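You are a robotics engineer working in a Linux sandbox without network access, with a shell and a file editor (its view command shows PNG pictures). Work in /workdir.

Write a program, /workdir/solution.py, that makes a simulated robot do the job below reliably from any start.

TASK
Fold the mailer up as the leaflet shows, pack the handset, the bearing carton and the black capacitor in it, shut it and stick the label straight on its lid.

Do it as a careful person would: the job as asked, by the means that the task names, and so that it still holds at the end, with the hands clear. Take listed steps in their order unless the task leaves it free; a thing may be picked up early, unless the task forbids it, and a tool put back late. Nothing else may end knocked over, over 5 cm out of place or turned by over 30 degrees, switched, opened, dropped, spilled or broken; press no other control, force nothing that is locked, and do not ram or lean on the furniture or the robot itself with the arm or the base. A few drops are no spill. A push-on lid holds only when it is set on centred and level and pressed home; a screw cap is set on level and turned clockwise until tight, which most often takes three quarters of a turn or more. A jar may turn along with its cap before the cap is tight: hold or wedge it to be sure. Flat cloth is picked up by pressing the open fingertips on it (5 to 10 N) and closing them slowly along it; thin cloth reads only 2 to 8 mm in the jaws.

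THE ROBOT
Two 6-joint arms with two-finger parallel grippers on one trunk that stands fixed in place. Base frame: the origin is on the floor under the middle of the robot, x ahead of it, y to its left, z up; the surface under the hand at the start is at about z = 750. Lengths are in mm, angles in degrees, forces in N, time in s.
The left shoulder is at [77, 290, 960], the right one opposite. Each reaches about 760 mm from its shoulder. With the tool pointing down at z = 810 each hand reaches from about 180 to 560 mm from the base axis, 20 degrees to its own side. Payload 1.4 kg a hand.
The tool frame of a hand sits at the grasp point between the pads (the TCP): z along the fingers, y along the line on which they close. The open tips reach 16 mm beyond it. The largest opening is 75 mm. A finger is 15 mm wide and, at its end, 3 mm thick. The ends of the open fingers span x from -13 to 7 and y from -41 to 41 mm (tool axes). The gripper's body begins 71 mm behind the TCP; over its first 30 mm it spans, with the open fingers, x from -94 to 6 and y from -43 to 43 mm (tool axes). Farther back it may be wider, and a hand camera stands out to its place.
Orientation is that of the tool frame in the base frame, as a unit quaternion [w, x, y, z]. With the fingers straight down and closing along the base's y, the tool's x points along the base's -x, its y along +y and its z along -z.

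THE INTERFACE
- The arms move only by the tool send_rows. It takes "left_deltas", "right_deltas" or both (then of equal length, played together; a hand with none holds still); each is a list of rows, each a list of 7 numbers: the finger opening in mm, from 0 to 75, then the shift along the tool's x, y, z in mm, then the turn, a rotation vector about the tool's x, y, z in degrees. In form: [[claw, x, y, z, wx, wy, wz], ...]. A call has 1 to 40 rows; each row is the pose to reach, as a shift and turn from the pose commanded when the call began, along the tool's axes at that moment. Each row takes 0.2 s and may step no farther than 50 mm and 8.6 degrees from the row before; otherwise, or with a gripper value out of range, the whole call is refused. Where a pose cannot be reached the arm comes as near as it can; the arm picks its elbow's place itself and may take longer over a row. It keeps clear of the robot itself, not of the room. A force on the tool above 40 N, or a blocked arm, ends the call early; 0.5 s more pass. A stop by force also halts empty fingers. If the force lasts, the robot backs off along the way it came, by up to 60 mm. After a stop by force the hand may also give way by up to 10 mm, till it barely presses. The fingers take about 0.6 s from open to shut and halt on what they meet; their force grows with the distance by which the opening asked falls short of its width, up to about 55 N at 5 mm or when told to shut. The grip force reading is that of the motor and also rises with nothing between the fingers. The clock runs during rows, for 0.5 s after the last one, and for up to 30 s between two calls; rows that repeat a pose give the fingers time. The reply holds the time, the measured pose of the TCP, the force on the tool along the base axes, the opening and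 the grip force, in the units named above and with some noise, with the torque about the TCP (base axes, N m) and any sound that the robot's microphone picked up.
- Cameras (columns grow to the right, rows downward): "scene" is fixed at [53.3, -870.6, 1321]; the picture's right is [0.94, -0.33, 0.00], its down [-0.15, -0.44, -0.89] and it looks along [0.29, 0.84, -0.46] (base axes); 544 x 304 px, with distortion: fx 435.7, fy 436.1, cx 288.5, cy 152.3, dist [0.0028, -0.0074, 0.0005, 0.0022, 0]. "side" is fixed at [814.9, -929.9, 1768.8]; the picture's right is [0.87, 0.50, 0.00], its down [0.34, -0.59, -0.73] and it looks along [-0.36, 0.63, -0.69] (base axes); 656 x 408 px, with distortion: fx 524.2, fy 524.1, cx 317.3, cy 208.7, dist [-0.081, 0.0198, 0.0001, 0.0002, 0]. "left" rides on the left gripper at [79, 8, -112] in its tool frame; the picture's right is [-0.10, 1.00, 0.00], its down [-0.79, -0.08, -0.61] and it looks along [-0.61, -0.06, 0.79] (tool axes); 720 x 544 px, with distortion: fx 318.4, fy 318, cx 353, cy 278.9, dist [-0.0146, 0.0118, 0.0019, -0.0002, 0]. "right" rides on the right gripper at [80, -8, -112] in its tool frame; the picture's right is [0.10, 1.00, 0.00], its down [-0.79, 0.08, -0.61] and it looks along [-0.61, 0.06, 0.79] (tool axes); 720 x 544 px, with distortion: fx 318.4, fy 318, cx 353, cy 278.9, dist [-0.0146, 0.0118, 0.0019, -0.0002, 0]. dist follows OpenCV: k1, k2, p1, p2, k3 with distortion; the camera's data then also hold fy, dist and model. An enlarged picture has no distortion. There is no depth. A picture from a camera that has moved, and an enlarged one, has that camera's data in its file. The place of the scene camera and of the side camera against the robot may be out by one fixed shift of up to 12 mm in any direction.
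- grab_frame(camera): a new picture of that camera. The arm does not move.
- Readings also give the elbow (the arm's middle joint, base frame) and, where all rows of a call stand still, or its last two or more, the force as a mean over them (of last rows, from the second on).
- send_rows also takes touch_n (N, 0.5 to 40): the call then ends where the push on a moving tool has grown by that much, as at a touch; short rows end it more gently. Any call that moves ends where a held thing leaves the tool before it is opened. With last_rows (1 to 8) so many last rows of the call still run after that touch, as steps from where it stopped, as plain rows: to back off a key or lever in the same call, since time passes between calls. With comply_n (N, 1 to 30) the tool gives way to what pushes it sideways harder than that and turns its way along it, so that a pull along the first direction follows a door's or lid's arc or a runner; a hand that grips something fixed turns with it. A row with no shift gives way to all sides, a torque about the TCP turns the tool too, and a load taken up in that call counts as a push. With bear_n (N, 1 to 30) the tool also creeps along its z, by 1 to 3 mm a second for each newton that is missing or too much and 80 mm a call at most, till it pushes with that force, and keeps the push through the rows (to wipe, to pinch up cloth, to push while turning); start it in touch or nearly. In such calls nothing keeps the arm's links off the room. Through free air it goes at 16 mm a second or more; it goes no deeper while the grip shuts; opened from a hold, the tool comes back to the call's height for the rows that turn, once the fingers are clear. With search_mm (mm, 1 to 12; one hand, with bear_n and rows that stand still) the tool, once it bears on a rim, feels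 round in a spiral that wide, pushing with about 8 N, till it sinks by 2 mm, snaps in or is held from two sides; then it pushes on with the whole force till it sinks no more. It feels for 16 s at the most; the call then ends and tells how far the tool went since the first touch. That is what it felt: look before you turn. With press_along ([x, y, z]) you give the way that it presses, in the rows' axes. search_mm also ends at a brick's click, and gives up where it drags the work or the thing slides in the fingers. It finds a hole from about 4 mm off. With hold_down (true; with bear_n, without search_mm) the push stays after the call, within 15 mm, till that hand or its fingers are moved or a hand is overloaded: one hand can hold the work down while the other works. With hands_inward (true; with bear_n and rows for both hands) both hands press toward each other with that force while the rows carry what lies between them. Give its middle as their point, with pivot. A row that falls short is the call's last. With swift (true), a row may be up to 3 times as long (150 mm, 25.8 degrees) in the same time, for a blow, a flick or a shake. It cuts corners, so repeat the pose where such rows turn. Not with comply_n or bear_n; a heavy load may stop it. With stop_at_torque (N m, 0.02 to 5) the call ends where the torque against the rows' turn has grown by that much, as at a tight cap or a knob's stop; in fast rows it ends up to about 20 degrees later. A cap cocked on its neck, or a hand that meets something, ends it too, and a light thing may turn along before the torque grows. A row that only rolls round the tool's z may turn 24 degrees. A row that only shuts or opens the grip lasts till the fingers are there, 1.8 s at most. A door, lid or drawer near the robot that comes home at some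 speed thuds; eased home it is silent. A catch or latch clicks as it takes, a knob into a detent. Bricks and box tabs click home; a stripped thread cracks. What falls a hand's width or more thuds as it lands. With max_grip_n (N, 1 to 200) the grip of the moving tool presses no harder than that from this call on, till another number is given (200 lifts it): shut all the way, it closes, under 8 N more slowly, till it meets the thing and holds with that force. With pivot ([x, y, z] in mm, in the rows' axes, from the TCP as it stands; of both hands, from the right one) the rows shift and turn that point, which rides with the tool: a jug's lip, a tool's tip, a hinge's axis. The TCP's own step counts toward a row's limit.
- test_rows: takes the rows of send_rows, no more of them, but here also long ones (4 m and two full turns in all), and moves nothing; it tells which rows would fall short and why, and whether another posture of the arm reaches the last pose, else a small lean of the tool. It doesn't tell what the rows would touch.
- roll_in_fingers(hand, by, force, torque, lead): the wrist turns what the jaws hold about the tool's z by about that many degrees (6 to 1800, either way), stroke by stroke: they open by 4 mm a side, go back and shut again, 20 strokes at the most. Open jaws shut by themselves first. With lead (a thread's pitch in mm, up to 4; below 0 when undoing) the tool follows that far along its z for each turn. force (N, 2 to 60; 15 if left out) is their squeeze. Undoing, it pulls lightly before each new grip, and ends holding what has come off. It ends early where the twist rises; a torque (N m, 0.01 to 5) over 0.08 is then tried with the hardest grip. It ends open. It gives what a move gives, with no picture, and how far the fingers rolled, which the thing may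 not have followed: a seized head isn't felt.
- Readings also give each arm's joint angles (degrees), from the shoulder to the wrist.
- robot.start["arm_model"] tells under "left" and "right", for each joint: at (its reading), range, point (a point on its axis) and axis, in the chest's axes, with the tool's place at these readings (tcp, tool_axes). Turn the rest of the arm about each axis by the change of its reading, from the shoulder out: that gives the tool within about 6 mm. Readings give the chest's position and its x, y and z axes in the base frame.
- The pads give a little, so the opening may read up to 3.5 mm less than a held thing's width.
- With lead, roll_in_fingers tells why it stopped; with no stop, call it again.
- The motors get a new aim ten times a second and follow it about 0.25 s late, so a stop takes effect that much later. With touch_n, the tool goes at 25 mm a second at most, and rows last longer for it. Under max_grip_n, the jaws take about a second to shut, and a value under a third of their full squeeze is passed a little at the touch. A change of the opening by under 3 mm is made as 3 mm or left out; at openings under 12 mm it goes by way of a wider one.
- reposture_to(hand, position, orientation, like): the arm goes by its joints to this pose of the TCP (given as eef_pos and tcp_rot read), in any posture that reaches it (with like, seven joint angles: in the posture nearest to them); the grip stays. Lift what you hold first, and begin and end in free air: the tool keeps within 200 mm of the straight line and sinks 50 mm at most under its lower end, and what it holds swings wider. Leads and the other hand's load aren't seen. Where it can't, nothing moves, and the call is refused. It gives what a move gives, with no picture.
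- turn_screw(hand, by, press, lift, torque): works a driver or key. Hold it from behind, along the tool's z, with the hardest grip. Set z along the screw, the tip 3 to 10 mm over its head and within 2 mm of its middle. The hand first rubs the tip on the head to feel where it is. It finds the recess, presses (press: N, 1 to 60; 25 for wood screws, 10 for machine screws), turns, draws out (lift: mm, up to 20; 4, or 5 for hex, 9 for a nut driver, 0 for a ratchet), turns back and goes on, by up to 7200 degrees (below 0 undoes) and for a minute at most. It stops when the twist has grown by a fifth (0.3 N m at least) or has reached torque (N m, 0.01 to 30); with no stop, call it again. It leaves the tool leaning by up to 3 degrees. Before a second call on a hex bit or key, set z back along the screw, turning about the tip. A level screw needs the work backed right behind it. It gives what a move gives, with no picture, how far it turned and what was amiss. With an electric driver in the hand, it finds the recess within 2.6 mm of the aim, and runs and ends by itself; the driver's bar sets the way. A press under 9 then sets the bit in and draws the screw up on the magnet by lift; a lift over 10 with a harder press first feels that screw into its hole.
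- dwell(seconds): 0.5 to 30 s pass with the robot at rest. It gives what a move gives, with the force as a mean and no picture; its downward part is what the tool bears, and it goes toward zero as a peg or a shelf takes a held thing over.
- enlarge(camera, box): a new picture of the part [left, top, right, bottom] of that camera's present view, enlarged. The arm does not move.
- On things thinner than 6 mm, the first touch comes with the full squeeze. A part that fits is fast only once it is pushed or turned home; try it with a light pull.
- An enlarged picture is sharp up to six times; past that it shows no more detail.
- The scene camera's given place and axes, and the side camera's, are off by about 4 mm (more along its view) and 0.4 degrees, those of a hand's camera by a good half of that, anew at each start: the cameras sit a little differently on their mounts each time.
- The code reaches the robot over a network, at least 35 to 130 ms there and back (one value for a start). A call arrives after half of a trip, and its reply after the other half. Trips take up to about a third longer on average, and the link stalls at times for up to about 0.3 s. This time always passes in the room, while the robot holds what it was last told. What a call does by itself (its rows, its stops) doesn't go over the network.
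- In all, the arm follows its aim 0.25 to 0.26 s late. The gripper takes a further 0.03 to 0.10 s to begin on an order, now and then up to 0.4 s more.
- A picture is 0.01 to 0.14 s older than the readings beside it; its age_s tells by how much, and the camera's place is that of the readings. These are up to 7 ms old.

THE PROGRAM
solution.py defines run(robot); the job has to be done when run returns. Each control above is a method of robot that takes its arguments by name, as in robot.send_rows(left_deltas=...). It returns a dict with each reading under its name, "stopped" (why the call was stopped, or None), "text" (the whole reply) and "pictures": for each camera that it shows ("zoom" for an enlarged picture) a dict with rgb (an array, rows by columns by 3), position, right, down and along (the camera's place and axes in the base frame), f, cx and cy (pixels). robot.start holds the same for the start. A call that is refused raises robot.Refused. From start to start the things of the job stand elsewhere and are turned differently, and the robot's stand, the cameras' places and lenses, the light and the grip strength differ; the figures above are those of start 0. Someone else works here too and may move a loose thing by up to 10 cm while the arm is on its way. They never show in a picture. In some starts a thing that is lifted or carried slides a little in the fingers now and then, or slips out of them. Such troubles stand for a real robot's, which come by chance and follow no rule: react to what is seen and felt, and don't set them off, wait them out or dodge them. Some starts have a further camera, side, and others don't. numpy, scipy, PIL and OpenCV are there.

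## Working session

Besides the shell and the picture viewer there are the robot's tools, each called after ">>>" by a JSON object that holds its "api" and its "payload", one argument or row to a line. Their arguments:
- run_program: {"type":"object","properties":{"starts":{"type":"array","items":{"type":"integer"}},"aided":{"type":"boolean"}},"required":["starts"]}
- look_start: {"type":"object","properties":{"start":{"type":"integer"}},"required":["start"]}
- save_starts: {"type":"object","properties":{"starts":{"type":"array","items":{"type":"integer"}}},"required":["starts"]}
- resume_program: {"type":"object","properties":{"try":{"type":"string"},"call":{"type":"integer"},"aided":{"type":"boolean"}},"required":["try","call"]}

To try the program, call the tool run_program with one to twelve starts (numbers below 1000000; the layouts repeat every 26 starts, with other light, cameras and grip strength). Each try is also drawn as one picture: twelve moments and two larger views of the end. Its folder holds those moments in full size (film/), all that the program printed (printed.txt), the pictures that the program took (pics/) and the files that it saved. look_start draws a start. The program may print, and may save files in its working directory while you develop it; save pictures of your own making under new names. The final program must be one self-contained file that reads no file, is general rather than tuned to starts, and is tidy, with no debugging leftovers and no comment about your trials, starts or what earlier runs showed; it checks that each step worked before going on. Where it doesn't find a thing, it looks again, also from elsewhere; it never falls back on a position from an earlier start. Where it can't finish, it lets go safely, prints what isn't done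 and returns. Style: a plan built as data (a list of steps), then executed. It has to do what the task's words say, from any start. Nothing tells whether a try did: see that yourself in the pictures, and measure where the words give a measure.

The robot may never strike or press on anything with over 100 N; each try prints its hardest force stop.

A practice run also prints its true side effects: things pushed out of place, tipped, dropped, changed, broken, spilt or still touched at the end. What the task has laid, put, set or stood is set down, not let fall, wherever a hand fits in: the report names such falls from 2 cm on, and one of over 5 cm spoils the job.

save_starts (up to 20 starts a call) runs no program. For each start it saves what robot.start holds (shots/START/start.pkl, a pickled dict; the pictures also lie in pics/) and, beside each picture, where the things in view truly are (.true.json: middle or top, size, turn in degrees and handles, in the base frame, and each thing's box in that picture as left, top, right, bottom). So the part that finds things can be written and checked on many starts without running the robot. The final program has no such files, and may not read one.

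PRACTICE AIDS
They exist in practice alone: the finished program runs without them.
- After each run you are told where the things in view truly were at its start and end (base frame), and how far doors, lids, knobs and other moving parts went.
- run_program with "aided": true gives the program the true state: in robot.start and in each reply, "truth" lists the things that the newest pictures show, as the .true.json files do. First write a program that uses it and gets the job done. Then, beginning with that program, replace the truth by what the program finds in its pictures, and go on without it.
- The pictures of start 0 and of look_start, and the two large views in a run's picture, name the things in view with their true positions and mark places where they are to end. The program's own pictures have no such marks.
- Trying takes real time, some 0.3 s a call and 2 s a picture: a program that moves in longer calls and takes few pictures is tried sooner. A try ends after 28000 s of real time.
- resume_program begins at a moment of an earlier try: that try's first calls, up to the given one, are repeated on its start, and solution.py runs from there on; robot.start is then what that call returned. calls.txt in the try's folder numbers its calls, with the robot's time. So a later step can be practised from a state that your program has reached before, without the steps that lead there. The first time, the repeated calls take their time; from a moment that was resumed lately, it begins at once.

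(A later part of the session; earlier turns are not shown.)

```bash
cd /workdir && cat sol/20_arm.py sol/30_mailer.py; sed -n 1,154p sol/10_geometry.py | grep -E "^def |^[A-Z_]+ =|^class "
```

```text
# ---------------------------------------------------------------------------- the arms' build

HANDS = ('left', 'right')
SIGN = {'left': 1, 'right': -1}
OTHER = {'left': 'right', 'right': 'left'}
JOINT_RANGE = np.array([[-148, 173], [-88, 118], [22, 167], [-88, 88], [2, 178], [-118, 118]], float)
STIFFNESS = np.array([80, 80, 80, 30, 15, 10.0])           # N m per radian
FRICTION = np.array([0.2, 0.75, 0.52, 0.34, 0.34, 0.32])   # degrees by which a joint trails
SAG = np.array([0, 0.04, 0.12, 0.4, 0.3, 0.2])             # degrees per N m that no reading shows
MASSES = ((1.47, (0, 0, 132)), (0.98, (125, 0, 55)), (0.47, (0, 0, -40)), (0.4, (0, 0, -20)), (0.7, (-40, 0, -100)))
TIP = np.array([-1.0, 0.0, 14.0])
WRIST = np.array([-44, 0, -166.3])
FINGER = ((0, 12.6, 3), (40, 43, 8), (53, 53, 13), (71, 99, 21), (87, 99, 25))   # height, width, thickness


def link_frames(hand, q):
    """Frames of the turret, upper arm, forearm, wrist link, roll motor and tool."""
    s = SIGN[hand]
    turret = pose((60, 300 * s, 960), rz(-s * q[0]))
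    upper = turret @ pose((20, 0, 0), ry(q[1]))
    fore = upper @ pose((0, 0, 264), ry(q[2] - 90))
    wrist = fore @ pose((245, 0, 60), ry(q[3] - 90))
    motor = wrist @ pose((0, 0, -74), rx(s * (q[4] - 90)))
    tool = motor @ pose(rotation=rz(s * q[5])) @ pose((-44, 0, -166.3), DOWN)
    return turret, upper, fore, wrist, motor, tool


def forward(hand, q):
    return link_frames(hand, q)[-1]


def inverse(hand, T):
    """Joint angles for a tool pose; the elbow is stretched where the pose is too far away."""
    s = SIGN[hand]
    w = apply(T, WRIST) - (60, 300 * s, 960)
    yaw = np.degrees(np.arctan2(w[1], w[0]))
    M = rz(-yaw) @ T[:3, :3] @ DOWN
    pitch = np.arctan2(M[0, 2], M[2, 2])
    side = np.degrees(np.arcsin(min(1, max(-1, -M[1, 2]))))
    roll = np.degrees(np.arctan2(M[1, 0], M[1, 1]))
    r = np.hypot(w[0], w[1]) - 20 + 74 * np.sin(pitch)
    z = w[2] + 74 * np.cos(pitch)
    fore = np.hypot(245, 60)
    c = min(1, max(-1, (r * r + z * z - 264 ** 2 - fore ** 2) / (2 * 264 * fore)))
    bend = np.arccos(c)
    q2 = np.degrees(np.arctan2(r, z) - np.arctan2(fore * np.sin(bend), 264 + fore * c))
    q3 = np.degrees(bend + np.arctan2(60, 245))
    return np.array([-s * yaw, q2, q3, 180 + np.degrees(pitch) - q2 - q3, 90 + s * side, s * roll])


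def within_range(q):
    return q.clip(JOINT_RANGE[:, 0] + 0.5, JOINT_RANGE[:, 1] - 0.5)


def read_pose(reading, hand):
    w, x, y, z = reading[hand + '_tcp_rot']
    return pose(reading[hand + '_eef_pos'], Rotation.from_quat([x, y, z, w]).as_matrix())


def at(point, rotation, tip=TIP):
    """The tool pose that has the fingertips at a point."""
    return pose(np.asarray(point, float) - rotation @ tip, rotation)


def joint_margin(q):
    return min((q - JOINT_RANGE[:, 0]).min(), (JOINT_RANGE[:, 1] - q).min())


def joint_axes(hand, frames):
    """Direction of, and a point on, each joint's axis."""
    turret, upper, fore, wrist, motor, _ = frames
    s = SIGN[hand]
    axes = [-s * UP, upper[:3, 1], fore[:3, 1], wrist[:3, 1], s * motor[:3, 0], s * motor[:3, 2]]
    return np.array(axes), np.array([F[:3, 3] for F in (turret, upper, fore, wrist, motor, motor)])


def joint_torques(hand, q, force):
    """What each joint must give, in N m, for the fingertips to push with a force."""
    frames = link_frames(hand, q)
    axes, origins = joint_axes(hand, frames)
    return (np.cross(apply(frames[-1], TIP) - origins, force) * axes).sum(1) / 1000


def sag(hand, q):
    """How far the arm's own weight bends each joint."""
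    frames = link_frames(hand, q)
    axes, origins = joint_axes(hand, frames)
    mass = np.array([0] + [m for m, _ in MASSES])
    centres = np.array([(0, 0, 0)] + [apply(F, c) for F, (_, c) in zip(frames[1:], MASSES)])
    arms = np.triu(np.ones((6, 6))) * mass
    levers = arms @ centres - arms.sum(1)[:, None] * origins
    return SAG * 9.81e-3 * (levers[:, 0] * axes[:, 1] - levers[:, 1] * axes[:, 0])


class Shape:
    """A union of convex parts."""

    def __init__(self, parts):
        hulls = [np.unique(ConvexHull(part).equations.round(4), axis=0) for part in parts]
        self.parts = parts
        self.planes = np.vstack(hulls).astype(np.float32)
        self.starts = np.cumsum([0] + [len(hull) for hull in hulls[:-1]])
        self.vertices = np.vstack(parts)
        self.bounds = self.vertices.min(0) - 30, self.vertices.max(0) + 30
        self.cloud = np.unique(np.vstack([
            spaced(part[i], part[j], 14) for part in parts for face in ConvexHull(part).simplices
            for i, j in zip(face, np.roll(face, 1))]) // 9 * 9 + 4.5, axis=0)

    def distances(self, points):
        beyond = self.planes[:, :3] @ points.T.astype(np.float32) + self.planes[:, 3:]
        return np.maximum.reduceat(beyond, self.starts).min(0)


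@lru_cache(maxsize=None)
def hand_shape(opening, load):
    """The gripper with its camera and the corners of what it carries, in the tool frame."""
    parts = [np.array(load)] if load else []
    for s in (1, -1):
        cuts = [corners((5 - width, 5), (s * opening / 2, s * (opening / 2 + thick)), (16 - height,))
                for height, width, thick in FINGER]
        parts += [np.vstack(pair) for pair in zip(cuts, cuts[1:])]
    ring = [rz(a) @ (33, 0, 0) for a in range(0, 360, 45)]
    parts.append(corners((-94, 6), (-46, 46), (-71, -101)))
    parts.append(np.array([p + (-44, 0, z) for p in ring for z in (-101, -196)]))
    parts.append(corners((-15, 70), (-10, 10), (-104, -120)))
    parts.append(corners((62, 99), (-22, 22), (-93, -131)))
    return Shape(parts)


def link_spheres(frames):
    """Centres of spheres of 40 mm radius that cover the wrist with its motor, and the forearm."""
    fore, wrist, motor = (F[:3, 3] for F in frames[2:5])
    return np.vstack([apply(frames[3], [(74, 0, -74), (42, 0, -74)]), np.linspace(motor, wrist, 3), np.linspace(wrist, fore, 7)[1:]])


class Arm:
    """One arm: how its readings err, what it was told and where it is."""

    def __init__(self, hand):
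        self.hand = hand
        self.errors = np.zeros(17)      # joint zeros, foot shift, foot tilt, camera shift, camera turn
        self.mount = np.eye(4)
        self.joints = np.zeros(6)
        self.command = np.eye(4)
        self.adrift = False             # the robot fell short of a row and took another pose for the command
        self.goal = np.zeros(6)
        self.lead = np.zeros(6)
        self.heading = np.zeros(6)
        self.opening = 75.0
        self.width = 75.0
        self.force = np.zeros(3)
        self.load = ()

    def foot(self):
        tilt = rx(self.errors[9]) @ ry(self.errors[10])
        return pose(self.errors[6:9]) @ about((60, 300 * SIGN[self.hand], 900), tilt)

    def frames(self, q):
        """True link frames at these readings."""
        foot = self.foot()
        return [foot @ F for F in link_frames(self.hand, q + self.errors[:6] + sag(self.hand, q))]

    def tool(self, q=None):
        return self.frames(self.joints if q is None else q)[-1]

    def target(self):
        return self.tool(self.goal)

    def tip(self):
        return apply(self.tool(), TIP)

    def camera(self, q=None):
        return self.tool(q) @ pose(self.errors[11:14]) @ self.mount @ pose(rotation=turn(self.errors[14:17]))

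    def readings_for(self, T):
        """The joint readings at which the tool truly has this pose."""
        q = inverse(self.hand, inv(self.foot()) @ T) - self.errors[:6]
        return q - sag(self.hand, q)

    def lead_for(self, T, force):
        """How far the joints must be sent beyond a pose for the fingertips to push with a force."""
        return np.degrees(joint_torques(self.hand, self.readings_for(T), force) / STIFFNESS)

    def row_to(self, T, opening):
        step = inv(self.command) @ T
        return [float(v) for v in (opening, *step[:3, 3], *turn_vector(step[:3, :3]))]

    def shape(self, opening=None):
        return hand_shape(int(np.ceil((self.opening if opening is None else opening) / 5) * 5), self.load)

    def carries(self, points):
        self.load = tuple(map(tuple, apply(inv(self.target()), points)))

    def cloud(self, q=None, opening=None):
        frames = self.frames(self.joints if q is None else q)
        shell = corners((-23, 23), (-23, 23), (-23, 23))
        return np.vstack([apply(frames[-1], self.shape(opening).cloud)] + [shell + c for c in link_spheres(frames)])
# ---------------------------------------------------------------------------- the mailer's build

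BOARD_Z = 762.0
CARD = 1.6
SIDES = {'left': 1, 'right': -1}


def mirrored(points):
    return [(x, -y) for x, y in points[::-1]]


def build_panels():
    """The flat blank, x toward the lid: name -> (parent, point on the crease, fold axis, outline)."""
    notch = [(-118 + 10.5 * np.sin(a), -10.5 * np.cos(a)) for a in np.linspace(0, np.pi, 7)]
    corner = [(263 + 22 * np.sin(a), 51 + 22 * np.cos(a)) for a in np.linspace(0, np.pi / 2, 5)]
    ear = [(58, 83.3), (58.2, 131), (62.1, 135), (101, 135), (114.8, 110.6), (116.4, 83.3)]
    wing = [(121, 77.5), (121.7, 86.4), (125.6, 96), (131.3, 104.1), (139, 111.8), (152.5, 121.8),
            (166.7, 130.8), (204.8, 130.8), (223.3, 77.5)]
    panels = {
        'floor': (None, (0, 0), (0, 0), [(-56, -86), (-56, 86), (56, 86), (56, -86)]),
        'front': ('floor', (-56, 0), (0, 1), [(-56, 83.3), (-56, -83.3), (-118, -83.3)] + notch + [(-118, 83.3)]),
        'back': ('floor', (56, 0), (0, -1), [(56, -83.3), (56, 83.3), (118, 83.3), (118, -83.3)]),
        'lid': ('back', (118, 0), (0, -1), [(118, -77.5), (118, 77.5), (228.3, 77.5), (228.3, -77.5)]),
        'tuck': ('lid', (228.3, 0), (0, -1), [(228.3, -73), (228.3, 73)] + corner + mirrored(corner)),
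    }
    for side, s in SIDES.items():
        for name, parent, crease, outline in (
                ('front ear', 'front', 83.3, [(-x, y) for x, y in ear[::-1]]),
                ('back ear', 'back', 83.3, ear),
                ('outer', 'floor', 86, [(-57, 86), (-57, 147.6), (57, 147.6), (57, 86)]),
                ('top', side + ' outer', 147.8, [(-53.7, 147.8), (-53.7, 152.6), (53.7, 152.6), (53.7, 147.8)]),
                ('inner', side + ' top', 152.6, [(-53.7, 152.6), (-51, 212.6), (51, 212.6), (53.7, 152.6)]),
                ('wing', 'lid', 77.5, wing)):
            panels[f'{side} {name}'] = (parent, (0, s * crease), (s, 0), outline if s > 0 else mirrored(outline))
    return {name: (parent, np.array([*point, 0.0]), np.array([*axis, 0.0]), np.array(outline, float))
            for name, (parent, point, axis, outline) in panels.items()}


PANELS = build_panels()
OUTLINES = {name: np.c_[panel[3], np.zeros(len(panel[3]))] for name, panel in PANELS.items()}
CREASES = [name for name in PANELS if name != 'floor']


def lineage(name):
    """The creases between the floor and a panel."""
    return [] if name == 'floor' else lineage(PANELS[name][0]) + [name]


@lru_cache(maxsize=None)
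def panel_edges(name):
    """Points along a panel's outline and the outward direction at each."""
    outline = PANELS[name][3]
    points, outward = [], []
    for a, b in zip(outline, np.roll(outline, -1, 0)):
        count = int(np.linalg.norm(b - a) / 5)
        if count:
            normal = unit((a[1] - b[1], b[0] - a[0]))
            if inside(outline, ((a + b) / 2 + 0.3 * normal)[None])[0]:
                normal = -normal
            points += [(*(a + (b - a) * (k + 0.5) / count), 0) for k in range(count)]
            outward += [(*normal, 0)] * count
    return np.array(points), np.array(outward)


@lru_cache(maxsize=None)
def panel_cloud(name):
    outline = PANELS[name][3]
    low, high = outline.min(0), outline.max(0)
    grid = corners(np.arange(low[0] + 6, high[0], 11), np.arange(low[1] + 6, high[1], 11), (0,)).reshape(-1, 3)
    return np.vstack([OUTLINES[name], panel_edges(name)[0], grid[inside(outline, grid)]])


class Mailer:
    """Where the mailer's floor is and how far each crease is folded."""

    def __init__(self, floor, angles=None):
        self.floor = floor
        self.angles = {name: 0.0 for name in CREASES} | (angles or {})
        self.poses = {'floor': floor}
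        for name in CREASES:
            parent, point, axis, _ = PANELS[name]
            self.poses[name] = self.poses[parent] @ about(point, turn(axis * self.angles[name]))

    def folded(self, angles):
        return Mailer(self.floor, self.angles | angles)

    def moved(self, motion):
        return Mailer(motion @ self.floor, self.angles)

    def level(self):
        return Mailer(lying(*self.floor[:2, 3], self.yaw()), self.angles)

    def point(self, panel, x, y, z=0.0):
        """A point given in the coordinates of the flat blank; z is on the inner face."""
        return apply(self.poses[panel], (x, y, z))

    def hinge(self, name):
        _, point, axis, _ = PANELS[name]
        return apply(self.poses[name], point), self.poses[name][:3, :3] @ axis

    def yaw(self):
        return yaw_of(self.floor)

    def cloud(self, without=()):
        clouds = [apply(T, panel_cloud(name)) for name, T in self.poses.items() if name not in without]
        return np.vstack([NOTHING] + clouds)

    def hits(self, eye, points):
        """How far along each sight line, as a share of the way to its point, each panel is met."""
        shares = np.full((len(PANELS), len(points)), np.inf)
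        for k, (name, T) in enumerate(self.poses.items()):
            start, ends = apply(inv(T), eye), apply(inv(T), points)
            share = start[2] / (start[2] - ends[:, 2] + 1e-9)
            met = inside(PANELS[name][3], start + share[:, None] * (ends - start)) & (share > 0)
            shares[k, met] = share[met]
        return shares


def lying(x, y, yaw):
    return pose((x, y, BOARD_Z + CARD / 2), rz(yaw))
class Trouble(Exception):
class OutOfReach(Trouble):
class Slip(Trouble):
DOWN = np.diag([-1.0, 1.0, -1.0])
UP = np.array([0.0, 0.0, 1.0])
ZERO = np.zeros(3)
NOTHING = np.zeros((0, 3))
def rx(deg):
def ry(deg):
def rz(deg):
def turn(vector):
def turn_vector(matrix):
def unit(v):
def wrap(deg, period=360):
def pose(position=(0, 0, 0), rotation=None):
def about(point, rotation):
def inv(T):
def apply(T, points):
def yaw_of(T):
def blend(A, B, t):
def gap(A, B):
def aim(heading, lean, spin):
def corners(xs, ys, zs):
def spaced(a, b, step):
def block_cloud(xs, ys, zs, step):
def thinned(points, step=6):
def inside(outline, points):
def climb(score, start, steps, halvings):
```

```bash
cd /workdir && cat dev/lib.py dev/pr9.py dev/pr10.py; cat dev/ed.py; cat sol/84_shut.py
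```

```text
import glob,pickle,json,sys,time
for f in sorted(glob.glob('/workdir/sol/*.py')): exec(compile(open(f).read(),f,'exec'))
np.set_printoptions(precision=2,suppress=True,linewidth=200)
def things(s):
    T={}
    for f in glob.glob(f'/workdir/shots/{s}/pics/*.true.json'):
        for t in json.load(open(f))['things']: T[t['name']]=t
    return T
def start(s): return pickle.load(open(f'/workdir/shots/{s}/start.pkl','rb'))
def rpose(r,h):
    w,x,y,z=r[h+'_tcp_rot']; return pose(r[h+'_eef_pos'],Rotation.from_quat([x,y,z,w]).as_matrix())
def overlay(v,m,path=None):
    im=(v.rgb[:,:,::-1]*(0.6+0.4*v.clear[...,None])).clip(0,255).astype(np.uint8).copy()
    pts,px,n,pan,bk=expected_edges(v,m)
    for u,b in zip(px,bk): cv2.circle(im,(int(round(u[0]*4)),int(round(u[1]*4))),4,(255,0,0) if b else (0,0,255),-1,8,2)
    if path: cv2.imwrite(path,im)
    return im
exec(open('/workdir/dev/harness.py').read().split('def run(robot)')[0].replace('Cell.view=spy_view',''))
np.set_printoptions(precision=1,suppress=True,linewidth=200)
def rundir(r): return sorted(glob.glob('/workdir/runs/%s*'%r),key=len)[0]
def load_cell(r,k):
    c=Cell.__new__(Cell); restore(c,pickle.load(open(rundir(r)+'/ck%02d.pkl'%k,'rb'))['state']); return c
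def load_view(r,n):
    d=pickle.load(open(rundir(r)+'/v%04d.pkl'%n,'rb')); v=View(d['pic'],d['camera'],(1,.2) if d['name'] in HANDS else (1,.08))
    v.clear=np.unpackbits(d['clear'])[:v.clear.size].reshape(v.clear.shape); c=Cell.__new__(Cell); restore(c,d['state']); v.name=d['name']; v.raw=d['pic']['rgb']
    class R: truth=d['truth']
    c.robot=R; return v,c
def view_numbers(r): return sorted(int(f[-8:-4]) for f in glob.glob(rundir(r)+'/v*.pkl'))
def sheet(ims,cols,W,path='/workdir/dev/m.png'):
    ims=[cv2.resize(i,(W,int(i.shape[0]*W/i.shape[1])),interpolation=cv2.INTER_AREA) for i in ims]; rows=[]
    for i in range(0,len(ims),cols):
        r=ims[i:i+cols]; H=max(a.shape[0] for a in r)
        rows.append(np.hstack([np.pad(a,((0,H-a.shape[0]),(0,0),(0,0))) for a in r]+[np.zeros((H,W,3),np.uint8)]*(cols-len(r))))
    cv2.imwrite(path,np.vstack(rows))
def label_im(im,t):
    im=np.ascontiguousarray(im); cv2.putText(im,t,(4,24),0,.8,(0,0,255),2); return im
exec(open('/workdir/dev/pr3.py').read().split("if __name__")[0])
def model(P,layout):
    X=[];L=[];D=[]
    for i,(l,kind) in enumerate(layout):
        x,y,z,r=P[i]
        for s in ((1,-1) if kind else (0,)):
            X.append((x,s*y,z,r)); L.append(l if l<6 or s>0 else 7); d=np.zeros((4,len(P),4)); d[:,i]=np.diag([1,s,1,1]); D.append(d.reshape(4,-1))
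    return np.array(X,float),np.array(L),np.vstack(D)
rows=[(1,0,0,0,264,45),(2,0,90,0,60,36),(2,0,140,0,60,36),(2,0,190,0,60,36),(2,0,245,0,60,45),
 (3,0,-5,0,-55,38),(3,0,35,0,-74,38),(3,1,80,15,-60,28),(3,1,80,15,-95,28),(4,0,0,0,-45,36),
 (5,1,-85,30,-78,28),(5,1,-44,35,-80,26),(5,1,-5,40,-78,26),(5,0,35,0,-112,20),(5,0,82,0,-112,28),(6,1,-55,8,-50,22),(6,1,-22,6,-42,22),(6,1,-12,3,-15,16),(6,1,-2,2,6,10)]
layout=[r[:2] for r in rows]; P0=np.array([r[2:] for r in rows],float); P=P0.copy()
for prior in (.5,):
  for soft in np.geomspace(6,1,25):
    X,L,D=model(P,layout); m,J,W=ev(X,L,soft); J=J@D; r=np.where(K==1,m,np.minimum(m-1,0)); w=((K==1)|(m<1))/(1+(r/10)**2)
    P=P-np.linalg.solve(J.T*w@J+(prior+1)*np.eye(P.size),J.T*w@r+prior*(P-P0).ravel()).reshape(P.shape)
X,L,D=model(P,layout); m,J,W=ev(X,L,.3)
for l,p in zip(layout,P): print(l,p.round())
print('boundary',np.percentile(m[K==1],[0,2,10,25,50,75,90,98,100]),'free',np.percentile(m[K==0],[0,.5,1,2]))
pickle.dump((layout,P),open('/workdir/dev/sph9.pkl','wb'))
exec(open('/workdir/dev/lib.py').read())
S=pickle.load(open('/workdir/dev/probe.pkl','rb')); D=[]
for h,P,To,w,k,why in S:
    o=OTHER[h]
    if np.linalg.norm(apply(To,TIP)-(330,400*SIGN[o],950))<1 or 'other arm' not in why: continue
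    D.append((h,blend(P[k-1],P[k],.5),To,w))
def motor_box(x0,x1,y,z0,z1): return Shape([corners((x0,x1),(-y,y),(z0,z1))])
def parts(h,T,w,box,hand):
    F=link_frames(h,inverse(h,T)); return [(F[5],hand(int(np.ceil(w/5)*5))),(F[3],box),(F[2],FORE)]
FORE=Shape([corners((60,275),(-28,28),(35,88))])
def dist(A,B):
    out=[]
    for a,b in ((A,B),(B,A)):
        for i,(T,s) in enumerate(a):
            for j,(U,t) in enumerate(b): out.append((s.distances(apply(inv(T)@U,t.cloud)).min(),*sorted((i,j))))
    return min(out)
def cur(h,T,To,w):
    a,b=Arm(h),Arm(OTHER[h]); F=link_frames(h,inverse(h,T)); G=link_frames(OTHER[h],inverse(OTHER[h],To))
    sa,sb=link_spheres(F),link_spheres(G); ha,hb=a.shape(w[h]),b.shape(w[OTHER[h]])
    return min((ha.distances(apply(inv(F[5])@G[5],hb.cloud)).min(),0,0),(ha.distances(apply(inv(F[5]),sb)).min()-40,0,1),(hb.distances(apply(inv(G[5]),sa)).min()-40,0,1),(np.linalg.norm(sa[:,None]-sb,axis=2).min()-80,1,1))
R=np.array([cur(*d) for d in D]); Q=[0,2,10,25,50,75,90,98,100]
print('all',np.percentile(R[:,0],Q))
for k in ((0,0),(0,1),(1,1)):
    m=(R[:,1:]==k).all(1); print(k,m.sum(),np.percentile(R[m,0],Q))
box=motor_box(-25,98,28,-45,-105)
R=np.array([dist(parts(h,T,w[h],box,lambda o:hand_shape(o,())),parts(OTHER[h],To,w[OTHER[h]],box,lambda o:hand_shape(o,()))) for h,T,To,w in D])
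print('boxes',np.percentile(R[:,0],Q))
for k in ((0,0),(0,1),(1,1),(0,2),(1,2),(2,2)):
    m=(R[:,1:]==k).all(1)
    if m.any(): print(k,m.sum(),np.percentile(R[m,0],Q))
import glob
def sub(old,new,count=1):
    hits=[f for f in sorted(glob.glob('/workdir/sol/*.py')) if old in open(f).read()]
    assert len(hits)==1,(old,hits)
    s=open(hits[0]).read(); assert count==0 or s.count(old)==count,(old,s.count(old))
    open(hits[0],'w').write(s.replace(old,new))
# ---------------------------------------------------------------------------- shutting the lid

LID_PARTS = {'back': 2, 'lid': 4, 'tuck': 4, 'left wing': 4, 'right wing': 4}
FLAPS = {'tuck': ((273, -38), 60, 48), 'left wing': ((180, 118), 92, 85), 'right wing': ((180, -118), 92, 85)}
FLAP_LEANS = (30, 45, 57, 70, 82)


def look_at_box(cell):
    for hand in HANDS:
        watch(cell, hand)
    cell.look(HANDS, {'front': 2} | LID_PARTS, (12, 12, 0.3, 0.2, 0.2, 6))


def hold_lid(cell, hand, panel):
    """Steady the upright lid, through its flat wing or by its folded tuck, and press the box onto the board."""
    s, opening = SIGN[hand], 36 if panel == 'tuck' else 58
    if panel == 'tuck':
        bends = cell.mailer.angles['tuck'] - np.array([0, 8, 16])
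        grip = pinch_poses(cell, hand, 'tuck', (253, 15 * s), [cell.mailer], 180 + s * np.arange(0, 51, 10), list(bends),
                           opening=opening)[1]
    else:
        bends = [95 - cell.mailer.angles['back']]
        grip = pinch_poses(cell, hand, 'lid', (180, 74 * s), [cell.mailer], -s * np.arange(90, 141, 10), bends, opening=opening,
                           through=(panel,))[1]
        cell.mailer = cell.mailer.folded({'lid': bends[0]})
    pinch(cell, hand, grip, opening)
    cell.grip(hand, 0, 45)
    cell.glide(hand, [grip], -9 * UP)
    cell.look(HANDS, LID_PARTS, (3, 3, 1, 1, 1, 2))


def fold_flap(cell, hand, flap):
    """Fold a flap of the lid over till it stays where it will go into the box."""
    fold_over(cell, hand, flap, *FLAPS[flap], LID_PARTS, leans=FLAP_LEANS, height=110)


def release_lid(cell, hand):
    cell.glide(hand, [cell.arms[hand].target()], ZERO)
    let_go(cell, hand, 30, 85)
    watch(cell, hand, 110)
    cell.look(HANDS, LID_PARTS)


LID_MOMENT = 150                        # N mm
LID_SPOT, TUCK_SPOT = 180, 272          # near its hinge, the push on the lid also presses the box onto the board
AJAR, DIPPED, SHUT = 54, 68, 91         # the lid before and after the tuck's edge passes the front wall, and home
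TUCKED = 114


def tuck_poses(cell, hand, box):
    """How to push the tuck in under the lid that stands ajar; the last state is that after the lid has dipped."""
    states = stages(box, 'tuck', TUCKED, 15)
    states.append(states[-1].folded({'lid': DIPPED}))
    spots = [(TUCK_SPOT - 14 * (state is states[-1]), 10 * SIGN[hand]) for state in states]
    forces = push_forces(states, 'tuck', spots[0])
    return sweep_poses(cell, hand, 'tuck', spots, states, forces, (30, 45, 57)), forces, states


def plan_shutting(cell):
    """Which hand presses the lid down and how; the other one first keeps the box from sliding along, then tucks."""
    box = cell.mailer
    ajar = box.folded({'lid': max(AJAR, box.angles['lid'] + 2)})
    states = stages(box, 'lid', ajar.angles['lid'], 15) + [ajar.folded({'lid': lid, 'tuck': 100}) for lid in (DIPPED, SHUT)]
    places = [np.interp(state.angles['lid'], (0, AJAR), (210, LID_SPOT)) for state in states]
    forces = [state.poses['lid'][:3, 2] * LID_MOMENT / (x - 118) for state, x in zip(states, places)]
    for hand in nearer_first(box.floor[:3, 3]):
        other, s = OTHER[hand], SIGN[hand]
        with suppress(Trouble):
            tucking = swept_by(cell, other, tuck_poses(cell, other, ajar)[0])
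            poses = sweep_poses(cell, hand, 'lid', [(x, 10 * s) for x in places], states, forces, beside=tucking)[:-2]
            stop = sweep_poses(cell, other, 'front', (-102, -18 * s), [ajar], [ZERO], (45, 57, 70), beside=swept_by(cell, hand, poses))
            return hand, poses, forces[:-2], stop, ajar
    raise Trouble('the hands have no room to shut the lid')


def look_at_lid(cell):
    cell.look(HANDS, {'lid': 6, 'tuck': 8, 'front': 2, 'back': 1}, (6, 6, 0.5, 1, 1, 3))


def turn_on(cell, hand, panel, angle, force):
    """Turn a panel further with the fingertips that rest on it."""
    box, arm = cell.mailer, cell.arms[hand]
    spot = apply(inv(box.poses[panel]), arm.tip())
    states = stages(box, panel, angle, 12)[1:]
    poses = [pose(state.point(panel, *spot) - arm.tip()) @ arm.tool() for state in states]
    push_through(cell, hand, poses, [force * state.poses[panel][:3, 2] for state in states], 40, 4)
    cell.mailer = states[-1]


def bring_to(cell, hand, panel, angle, force, within=3):
    """Turn a panel of the lid on till it is seen at an angle."""
    for _ in range(3):
        if abs(cell.mailer.angles[panel] - angle) < within:
            return
        turn_on(cell, hand, panel, angle, force)
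        look_at_lid(cell)
    if abs(cell.mailer.angles[panel] - angle) > 1.6 * within:
        raise Trouble(f'the {panel} does not follow the {hand} hand')


def lower_lid(cell):
    """Press the lid down till it stands ajar; gives the hand that holds it there."""
    hand, poses, forces, stop, ajar = plan_shutting(cell)
    other = OTHER[hand]
    cell.approach(other, stop[0], 0)
    cell.glide(other, stop[1:])
    cell.settle(other)
    cell.travel(hand, poses[0], 0)
    cell.glide(hand, poses[1:3])
    cell.glide(other, stop[-1:], 1.5 * ajar.floor[:3, 0])
    push_through(cell, hand, poses[3:], forces[1:], 40, 4)
    cell.mailer = ajar
    cell.glide(other, stop[1::-1], ZERO)
    watch(cell, other, 70)
    look_at_lid(cell)
    bring_to(cell, hand, 'lid', AJAR, 2)
    return hand


def shut_lid(cell):
    """Lower the lid with one hand, steer its tuck in behind the front wall with the other, and push it home."""
    if cell.mailer.angles['lid'] > DIPPED - 4:
        return
    hand = lower_lid(cell)
    other = OTHER[hand]
    poses, forces, states = tuck_poses(cell, other, cell.mailer)
    cell.travel(other, poses[0], 0)
    cell.glide(other, poses[1:3])
    push_through(cell, other, poses[3:-1], forces[1:-1], 40, 4)
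    cell.mailer = states[-2]
    look_at_lid(cell)
    bring_to(cell, other, 'tuck', TUCKED, 2.5)
    bring_to(cell, hand, 'lid', DIPPED, 4)
    cell.glide(other, [backed(pose(-8 * cell.mailer.floor[:3, 0]) @ cell.arms[other].target(), 40)], ZERO)
    watch(cell, other, 70)
    push_home(cell, hand)


def push_home(cell, hand):
    turn_on(cell, hand, 'lid', SHUT, 3)
    cell.mailer = cell.mailer.folded({'tuck': 89})
    cell.glide(hand, [cell.arms[hand].target()], -6 * UP, wait=4)
    lift_off(cell, hand, 50)
    watch(cell, hand)
    cell.look(HANDS, {'lid': 8}, (8, 8, 0.5, 0.5, 0.5, 4))


def press_lid(cell):
    """Push the lid home again if it has risen."""
    box = cell.mailer
    if DIPPED - 4 < box.angles['lid'] < SHUT - 3:
        hand = nearer_first(box.floor[:3, 3])[0]
        come_down(cell, hand, pin_pose(cell, hand, [box.point('lid', 205, 0, -CARD / 2)], without=('lid',)), 1, most=25)
        push_home(cell, hand)
```

```bash
cd /workdir && cat dev/pr3.py; sed -n '/^def match_outlines/,/^def find_board_edge/p' sol/40_vision.py; cat dev/f5.py
```

```text
exec(open('/workdir/dev/lib.py').read())
S=pickle.load(open('/workdir/dev/probe.pkl','rb'))
init=[(1,0,0,z,45) for z in (130,200,264)]+[(2,x,0,z,38) for x,z in ((60,50),(110,60),(155,60),(200,60),(245,60))]+[(3,0,0,-37,33),(3,-20,0,-74,30),(3,30,0,-74,30),(3,55,0,-74,30),(3,80,0,-74,30),(3,50,0,-40,25)]+[(4,0,0,-30,30),(4,0,0,-55,30)]\
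 +[(5,x,y,-88,22) for x in(-80,-44,-8) for y in (-28,28)]+[(5,80,0,-112,18),(5,40,0,-112,12)]+[(6,-45,0,-60,12),(6,-25,0,-35,10),(6,-5,0,0,8),(7,-45,0,-60,12),(7,-25,0,-35,10),(7,-5,0,0,8)]
init=np.array(init,float); L=init[:,0].astype(int); n=len(L)
def fr(h,T,w):
    F=list(link_frames(h,inverse(h,T))); s=SIGN[h]; M=np.diag([1,s,1,1.])
    return np.array([f@M for f in F+[F[5]@pose((0,s*w/2,0)),F[5]@pose((0,-s*w/2,0))]])
A,B,K=[],[],[]
for h,P,To,w,k,why in S:
    o=OTHER[h]
    if np.linalg.norm(apply(To,TIP)-(330,400*SIGN[o],950))<1: continue
    if 'other arm' in why: L_=[(blend(P[k-1],P[k],.5),1)]+[(P[j],0) for j in range(k-5,-1,-10)]
    elif why=='free': L_=[(P[j],0) for j in (37,31,24)]
    else: continue
    for T,kk in L_: A.append(fr(h,T,w[h])); B.append(fr(o,To,w[o])); K.append(kk)
A,B,K=map(np.array,(A,B,K)); print(len(K),K.sum())
def ev(X,L,soft):
    c=np.c_[X[:,:3],np.ones(len(X))]; pa=np.einsum('nsij,sj->nsi',A[:,L,:3],c); pb=np.einsum('nsij,sj->nsi',B[:,L,:3],c)
    v=pa[:,:,None]-pb[:,None]; nv=np.linalg.norm(v,axis=3); d=nv-X[:,3][:,None]-X[:,3]; m=d.min((1,2))
    W=np.exp(-(d-m[:,None,None])/soft); W/=W.sum((1,2),keepdims=True); u=v/nv[...,None]*W[...,None]
    J=np.zeros((len(K),len(X),4)); J[...,:3]=np.einsum('nsi,nsij->nsj',u.sum(2),A[:,L,:3,:3])-np.einsum('nsi,nsij->nsj',u.sum(1),B[:,L,:3,:3]); J[...,3]=-W.sum(2)-W.sum(1)
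    return m,J.reshape(len(K),-1),W
def fit(X,L,softs):
    for soft in softs:
        m,J,W=ev(X,L,soft); r=np.where(K==1,m,np.minimum(m-1,0)); w=((K==1)|(m<1))/(1+(r/max(4,soft*2))**2)
        X=X-np.linalg.solve(J.T*w@J+1.5*np.eye(X.size),J.T*w@r).reshape(X.shape); X[:,3]=X[:,3].clip(1,None)
    m,J,W=ev(X,L,.3); print(len(X),'boundary',np.percentile(m[K==1],[0,2,10,50,90,98,100]),'free',np.percentile(m[K==0],[0,.5,1,2]),flush=True)
    return X,m,W
if __name__=='__main__':
    X,m,W=fit(init[:,1:].copy(),L,np.geomspace(8,.5,45))
    use=(W[K==1].sum((0,1))+W[K==1].sum((0,2)))
    for l,x,u in zip(L,X,use): print(l,x.round(),round(u))
    pickle.dump((X,L),open('/workdir/dev/sph.pkl','wb'))
def match_outlines(evidence, step, outlines, yaws, rim):
    """Where on a plan the outlines cover most evidence, with least on a rim around them: score, x, y and yaw."""
    half = int((max(np.linalg.norm(outline, axis=1).max() for outline in outlines) + rim) / step) + 2
    matches = []
    for yaw in yaws:
        shape = np.zeros((2 * half + 1, 2 * half + 1), np.uint8)
        for outline in outlines:
            cells = (outline @ rz(yaw).T)[:, 1::-1] / step + half
            cv2.fillPoly(shape, [cells.round().astype(np.int32)], 1)
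        template = 2.0 * shape - cv2.dilate(shape, np.ones((2 * (rim // step) + 1,) * 2))
        scores = cv2.filter2D(evidence, -1, template.astype(np.float32), borderType=cv2.BORDER_CONSTANT) / shape.sum()
        i, j = np.unravel_index(scores.argmax(), scores.shape)
        matches.append((scores[i, j], MAP_X[0] + i * step, MAP_Y[0] + j * step, yaw))
    return max(matches)


def find_blank(views, yaws, step=5):
    """The rough place of the flat blank, from matching its shape to what looks like card."""
    evidence = sum(v.plan(v.card * 1.0 - v.board, BOARD_Z, step) for v in views).clip(-1, 1)
    score, *place = match_outlines(evidence, step, OUTLINES.values(), yaws, 20)
    return lying(*place) if score > 0.2 else None


def expected_edges(view, mailer):
    """The mailer's edges that a view should show: points, pixels, outward normals, panel, card behind."""
    eye = view.camera[:3, 3]
    points, beyond, panels = [], [], []
    for k, (name, T) in enumerate(mailer.poses.items()):
        local, outward = panel_edges(name)
        facing = unit(apply(inv(T), eye) - local.mean(0))[2]
        if abs(facing) > 0.1:
            local = local + UP * np.sign(facing) * CARD / 2
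            points.append(apply(T, local))
            beyond.append(apply(T, local + 3.5 * outward))
            panels.append(np.full(len(local), k))
    points, beyond, panels = np.vstack(points), np.vstack(beyond), np.concatenate(panels)
    keep = view.sees(points)
    points, beyond, panels = points[keep], beyond[keep], panels[keep]
    index = np.arange(len(points))
    faces = np.array([T[:3, 2] for T in mailer.poses.values()])
    shares = mailer.hits(eye, points)
    shares[panels, index] = np.inf
    behind = mailer.hits(eye, beyond)
    backed = np.isfinite(behind.min(0))
    alike = abs((faces[behind.argmin(0)] * faces[panels]).sum(1)) > 0.9
    keep = (shares.min(0) > 0.992) & ~(backed & alike)
    pixels = view.project(points)
    along = view.project(points + np.cross(beyond - points, faces[panels]) / 3.5) - pixels
    normals = along[:, ::-1] * (1, -1) / (np.linalg.norm(along, axis=1)[:, None] + 1e-9)
    normals *= np.sign(((view.project(beyond) - pixels) * normals).sum(1))[:, None]
    return [part[keep] for part in (points, pixels, normals, panels, backed)]


def edge_strengths(view, pixels, normals, backed, offsets):
    """How much each spot along each normal looks like the edge of a panel."""
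    spots = pixels[:, None] + offsets[None, :, None] * normals[:, None]
    ahead = normals[:, None] * 0.75
    jump = [view.sample(view.rgb[..., c], spots + ahead) - view.sample(view.rgb[..., c], spots - ahead) for c in range(3)]
    inner = view.sample(view.card, spots - 4 * ahead) > 0.5
    outer = view.sample(view.card, spots + 4 * ahead) > 0.5
    clear = view.sample(view.clear, spots + 4 * ahead) > 0.99
    return np.linalg.norm(jump, axis=0) * (inner & clear & (outer == backed[:, None]))


def fit_mailer(views, mailer, floor_doubt, angle_doubt, radii=(12, 8, 5, 3, 3)):
    """Fit the mailer and the cameras to the edges in the views.

    floor_doubt is (shift x, y, z, turn x, y, z); angle_doubt names the creases that may have moved.
    Returns the mailer and the share of its edges that were found.
    """
    names = list(angle_doubt)
    doubt = np.r_[floor_doubt, [angle_doubt[n] for n in names], np.repeat([v.doubt for v in views], 3, axis=1).ravel()]
    moves = np.array([[n in lineage(panel) for n in names] for panel in PANELS], float)
    total = np.zeros(len(doubt))
    for radius in radii:
        rows, misses, weights = [], [], []
        for k, view in enumerate(views):
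            points, pixels, normals, panels, backed = expected_edges(view, mailer)
            offsets = np.arange(-radius, radius + 0.1, 0.5)
            strength = edge_strengths(view, pixels, normals, backed, offsets)
            peak = (np.minimum(strength, 40 + 0.2 * strength) * (1 - 0.4 * (offsets / radius) ** 2)).argmax(1)
            peak = peak.clip(1, len(offsets) - 2)
            before, top, after = (strength[np.arange(len(peak)), peak + d] for d in (-1, 0, 1))
            misses.append(offsets[peak] + (0.25 * (before - after) / np.minimum(before - 2 * top + after, -1e-3)).clip(-0.5, 0.5))
            weights.append((top > 9) * np.where(backed, 0.5, 1.0))
            pull = np.array([((view.project(points + d) - pixels) * normals).sum(1) for d in np.eye(3)]).T
            twist = lambda centre: np.radians(np.cross(points - centre, pull))
            row = np.zeros((len(points), len(doubt)))
            row[:, :6] = np.c_[pull, twist(mailer.floor[:3, 3])]
            for i, name in enumerate(names):
                centre, axis = mailer.hinge(name)
                row[:, 6 + i] = twist(centre) @ axis * moves[panels, i]
            first = 6 + len(names) + 6 * k
            row[:, first:first + 6] = -np.c_[pull, twist(view.camera[:3, 3])]
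            rows.append(row)
        rows, misses, weights = np.vstack(rows), np.concatenate(misses), np.concatenate(weights)
        step = np.zeros(len(doubt))
        for scale in np.geomspace(radius, radius / 5, 6):
            weighted = rows.T * weights / (1 + ((rows @ step - misses) / scale) ** 2) / max(1, radius / 4) ** 2
            certainty = weighted @ rows + np.diag(doubt ** -2.0)
            step = np.linalg.solve(certainty, weighted @ misses - total / doubt ** 2)
        total += step
        mailer = mailer.moved(pose(step[:3]) @ about(mailer.floor[:3, 3], turn(step[3:6])))
        mailer = mailer.folded({n: mailer.angles[n] + d for n, d in zip(names, step[6:])})
        for view, d in zip(views, step[6 + len(names):].reshape(-1, 6)):
            view.camera = pose(d[:3]) @ about(view.camera[:3, 3], turn(d[3:])) @ view.camera
    found = (weights > 0) & (abs(rows @ step - misses) < 1.5)
    return mailer, found.sum() / max(len(found), 100)


def silhouette_score(view, mailer, step=4):
    """Pixels of card less pixels of other things that the mailer would cover."""
    cover = np.zeros(view.clear[::step, ::step].shape, np.uint8)
    pixels = view.project(np.vstack([apply(T, OUTLINES[name]) for name, T in mailer.poses.items()]))
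    ends = np.cumsum([len(outline) for outline in OUTLINES.values()])
    for polygon in np.split((pixels * 8 / step).astype(np.int32), ends[:-1]):
        cv2.fillPoly(cover, [polygon], 1, shift=3)
    card, clear = view.card[::step, ::step], view.clear[::step, ::step]
    size = (np.linalg.norm(view.camera[:3, 3] - mailer.floor[:3, 3]) / view.focal[0]) ** 2
    return size * np.sum((2.0 * card - 1)[(cover & clear) > 0])


def track_mailer(views, mailer, floor_doubt, angle_doubt):
    """Fit the mailer roughly by its silhouette and then finely by its edges."""
    names = list(angle_doubt)
    doubt = np.r_[floor_doubt, [angle_doubt[n] for n in names]]
    loose = np.flatnonzero(doubt > 1)

    def changed(values):
        step = np.zeros(len(doubt))
        step[loose] = values
        moved = mailer.moved(pose(step[:3]) @ about(mailer.floor[:3, 3], turn(step[3:6])))
        return moved.folded({n: mailer.angles[n] + d for n, d in zip(names, step[6:])})

    def score(values):
        guess = changed(values)
        return sum(silhouette_score(view, guess) for view in views) - 2 * np.sum((values / doubt[loose]) ** 2)

    start = np.zeros(len(loose))
    for k in np.flatnonzero((loose >= 6) & (doubt[loose] >= 10)):
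        start = max((start + share * doubt[loose[k]] * np.eye(len(loose))[k] for share in np.arange(-5, 2.1, 0.5)), key=score)
    rough = changed(climb(score, start, doubt[loose], 3)[0])
    return fit_mailer(views, rough, floor_doubt, angle_doubt)


def fingertip_shift(views, arm):
    """How far the camera sits from its nominal mount, by where it shows the open fingertips."""
    view = views[0]
    brightest = np.max([v.rgb[..., 1] for v in views], axis=0)
    tips = np.array([(5, -arm.width / 2 - 1.9, 16), (5, arm.width / 2 + 1.9, 16)])
    expect = lambda shift: view.project(apply(view.camera @ inv(pose(shift) @ arm.mount), tips))
    seen = []
    for u, v in expect(np.zeros(3)).round().astype(int):
        window = brightest[v - 25:v + 25, u - 25:u + 25]
        ground = np.median(window[:8])
        dark = ((ground - window) / (ground - 40)).clip(0, 1)
        dark[dark < 0.25] = 0
        widths = dark.sum(1)
        row = np.argmax(widths > 2.5)
        if ground < 130 or row == 0:
            return None
        below = dark[row + 1:row + 4].sum(0)
        seen.append((u - 25 + below @ np.arange(50) / below.sum(),
                     v - 25 + row - (widths[row] - 2.5) / (widths[row] - widths[row - 1])))
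    fit = least_squares(lambda shift: (expect(shift) - seen).ravel(), np.zeros(3))
    return fit.x if abs(fit.fun).max() < 1.2 and abs(fit.x).max() < 9 else None


ARM_DOUBT = np.array([1, 1, 1, 3, 3, 3, 10, 10, 10, 0.7, 0.7, 2.5, 2.5, 2.5, 0.25, 0.25, 0.25])


def calibrate(arms, sightings, shifts, blank):
    """Fit the arms' errors and the blank's place to where the hand cameras saw themselves."""
    sightings = [(arms[hand], q, sag(hand, q), seen) for hand, q, seen in sightings]

    def misfit(x):
        floor = lying(*x[:3])
        out = [x[3:] / np.tile(ARM_DOUBT, 2)]
        for arm, errors in zip(arms.values(), x[3:].reshape(2, -1)):
            arm.errors = errors
            if shifts.get(arm.hand) is not None:
                out.append((errors[11:14] - shifts[arm.hand]) / 0.4)
        for arm, q, bend, seen in sightings:
            e = arm.errors
            camera = arm.foot() @ forward(arm.hand, q + e[:6] + bend) @ pose(e[11:14]) @ arm.mount
            off = inv(camera @ pose(rotation=turn(e[14:]))) @ floor @ seen
            out += [off[:3, 3] / 0.8, np.degrees((off - off.T)[[2, 0, 1], [1, 2, 0]]) / 2 / 0.15]
        return np.concatenate(out)

    start = np.r_[blank[:2, 3], yaw_of(blank), arms['left'].errors, arms['right'].errors]
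    x = least_squares(misfit, start, loss='soft_l1', f_scale=2, max_nfev=25).x
    return lying(*x[:3]), np.median(abs(misfit(x)[34:]))


ITEMS = {'handset': ((88, 36, 17), 'white'), 'bearing carton': ((44, 44, 17), 'blue'),
         'black capacitor': ((55, 30, 18), 'dark')}
LABEL, LABEL_Z = 100.0, BOARD_Z + 75
FEEDER = ((-27, 93), (-59, 59), (-75, -0.5))    # as seen from the label's middle
BOARD_DEPTH = 440
WALL_GAP = 150      # a wall may stand so far beyond the board's left end


def solid_of(size, T):
    """The corners of a block that stands on this pose."""
    return apply(T, corners((-size[0] / 2, size[0] / 2), (-size[1] / 2, size[1] / 2), (0, size[2])))


def match_solid(views, colour, solid):
    """How well the outline of a convex solid parts its colour from the rest, from 0 to 1."""
    scores = []
    for view in views:
        hull = cv2.convexHull(view.project(solid).astype(np.float32))[:, 0]
        sides = np.roll(hull, -1, 0) - hull
        lengths = np.linalg.norm(sides, axis=1) + 1e-6
        outward = sides[:, ::-1] * (1, -1) / lengths[:, None]
        spots = hull[:, None, None] + np.linspace(0.1, 0.9, 9)[:, None, None] * sides[:, None, None]
        across = np.array([0.7, 1.5, 3, 5])[:, None] * outward[:, None, None]
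        image = getattr(view, colour)
        clear = view.sample(view.clear, spots + across) * view.sample(view.clear, spots - across)
        contrast = (view.sample(image, spots - across) - view.sample(image, spots + across)) * clear
        scores.append([(contrast.mean((1, 2)) @ lengths) / lengths.sum(), (clear.mean((1, 2)) @ lengths) / lengths.sum()])
    contrast, seen = np.sum(scores, axis=0)
    return contrast / max(seen, 0.8)


def find_block(views, colour, size, z, allowed, step=3):
    """The pose of a block of one colour that stands at height z, and how well it matches."""
    top = z + 0.8 * size[2]
    seen = np.maximum(sum(v.plan(v.clear, top, step) for v in views), 1)
    tone, other = (sum(v.plan(image(v), top, step) for v in views) / seen
                   for image in (lambda v: getattr(v, colour), lambda v: v.board | v.card))
    evidence = np.where(allowed(*np.meshgrid(np.arange(*MAP_X, step), np.arange(*MAP_Y, step), indexing='ij')), tone, 0) - other / 3
    outline = corners((-size[0] / 2, size[0] / 2), (-size[1] / 2, size[1] / 2), (0,))[[0, 1, 3, 2]]
    best = (None, 0.0)
    for _ in range(3):
        score, x, y, yaw = match_outlines(evidence, step, [outline], range(-90, 90, 10), 12)
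        spot = round((y - MAP_Y[0]) / step), round((x - MAP_X[0]) / step)
        covered = cv2.circle(np.zeros(tone.shape, np.uint8), spot, round(size[1] / 2 / step), 1, -1) > 0
        evidence[covered] = -1
        if allowed(x, y) and tone[covered].mean() > 0.25:
            T, match = refind_block(views, size, pose((x, y, z), rz(yaw)), 'thing' if size[2] else colour, 6)
            best = max(best, (T, match), key=lambda found: found[1])
    return best


def refind_block(views, size, T, colour='thing', doubt=16):
    """The pose of a block that is about where it should be, and how well it matches."""
    place = lambda p: T @ pose((p[0], p[1], 0), rz(p[2]))
    score = lambda p: match_solid(views, colour, solid_of(size, place(p)))
    shifts = spaced(-doubt, doubt, 8)
    found, value = climb(score, max(product(shifts, shifts, (-14, 0, 14)), key=score), (4, 4, 6), 5)
    return place(found), value


def find_board_end(view):
    """The farthest y at which the board is seen."""
    return MAP_Y[0] + 3 * np.flatnonzero(view.plan(view.board, BOARD_Z, 3).sum(0) > 20).max(initial=0)


def find_board_edge(views, y):
# regression: item and label finding on the survey views of earlier runs
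exec(open('/workdir/dev/lib.py').read())
for d in sorted(glob.glob('/workdir/runs/07[67]_start*')):
    r=os.path.basename(d)
    if not os.path.exists(d+'/ck02.pkl'): continue
    n0=pickle.load(open(d+'/ck02.pkl','rb'))['n']; n1=pickle.load(open(d+'/ck03.pkl','rb'))['n'] if os.path.exists(d+'/ck03.pkl') else 70
    V=[load_view(r,n) for n in view_numbers(r) if n0<n<=n1]; c=V[-1][1]; T=things(int(r.split('start')[1])); W=c.to_world
    c.edge=c.edge or 242; out=[]; t=time.time()
    L=[v for v,_ in V if v.name=='left']; R=[v for v,_ in V if v.name=='right']
    for vs in (L[:1],L[:2]):
      for n,(size,col) in ITEMS.items():
        P,m=find_block(vs,col,size,BOARD_Z,on_board(c))
        out.append('%s -'%n[:4] if P is None else '%s %.2f %.0f %.0f'%(n[:4],m,np.linalg.norm(P[:2,3]-apply(W,T[n]['centre'])[:2]),wrap(yaw_of(P)-T[n]['yaw'],90)))
      out.append('|')
    if R:
        P,m=find_block(R,'white',(100,100,0),LABEL_Z,on_board(c)); out.append('label %.2f %.0f %.0f'%(m,np.linalg.norm(P[:2,3]-apply(W,T['label']['centre'])[:2]),wrap(yaw_of(P),90)))
    print(r,*out,'%.1fs'%(time.time()-t))
```

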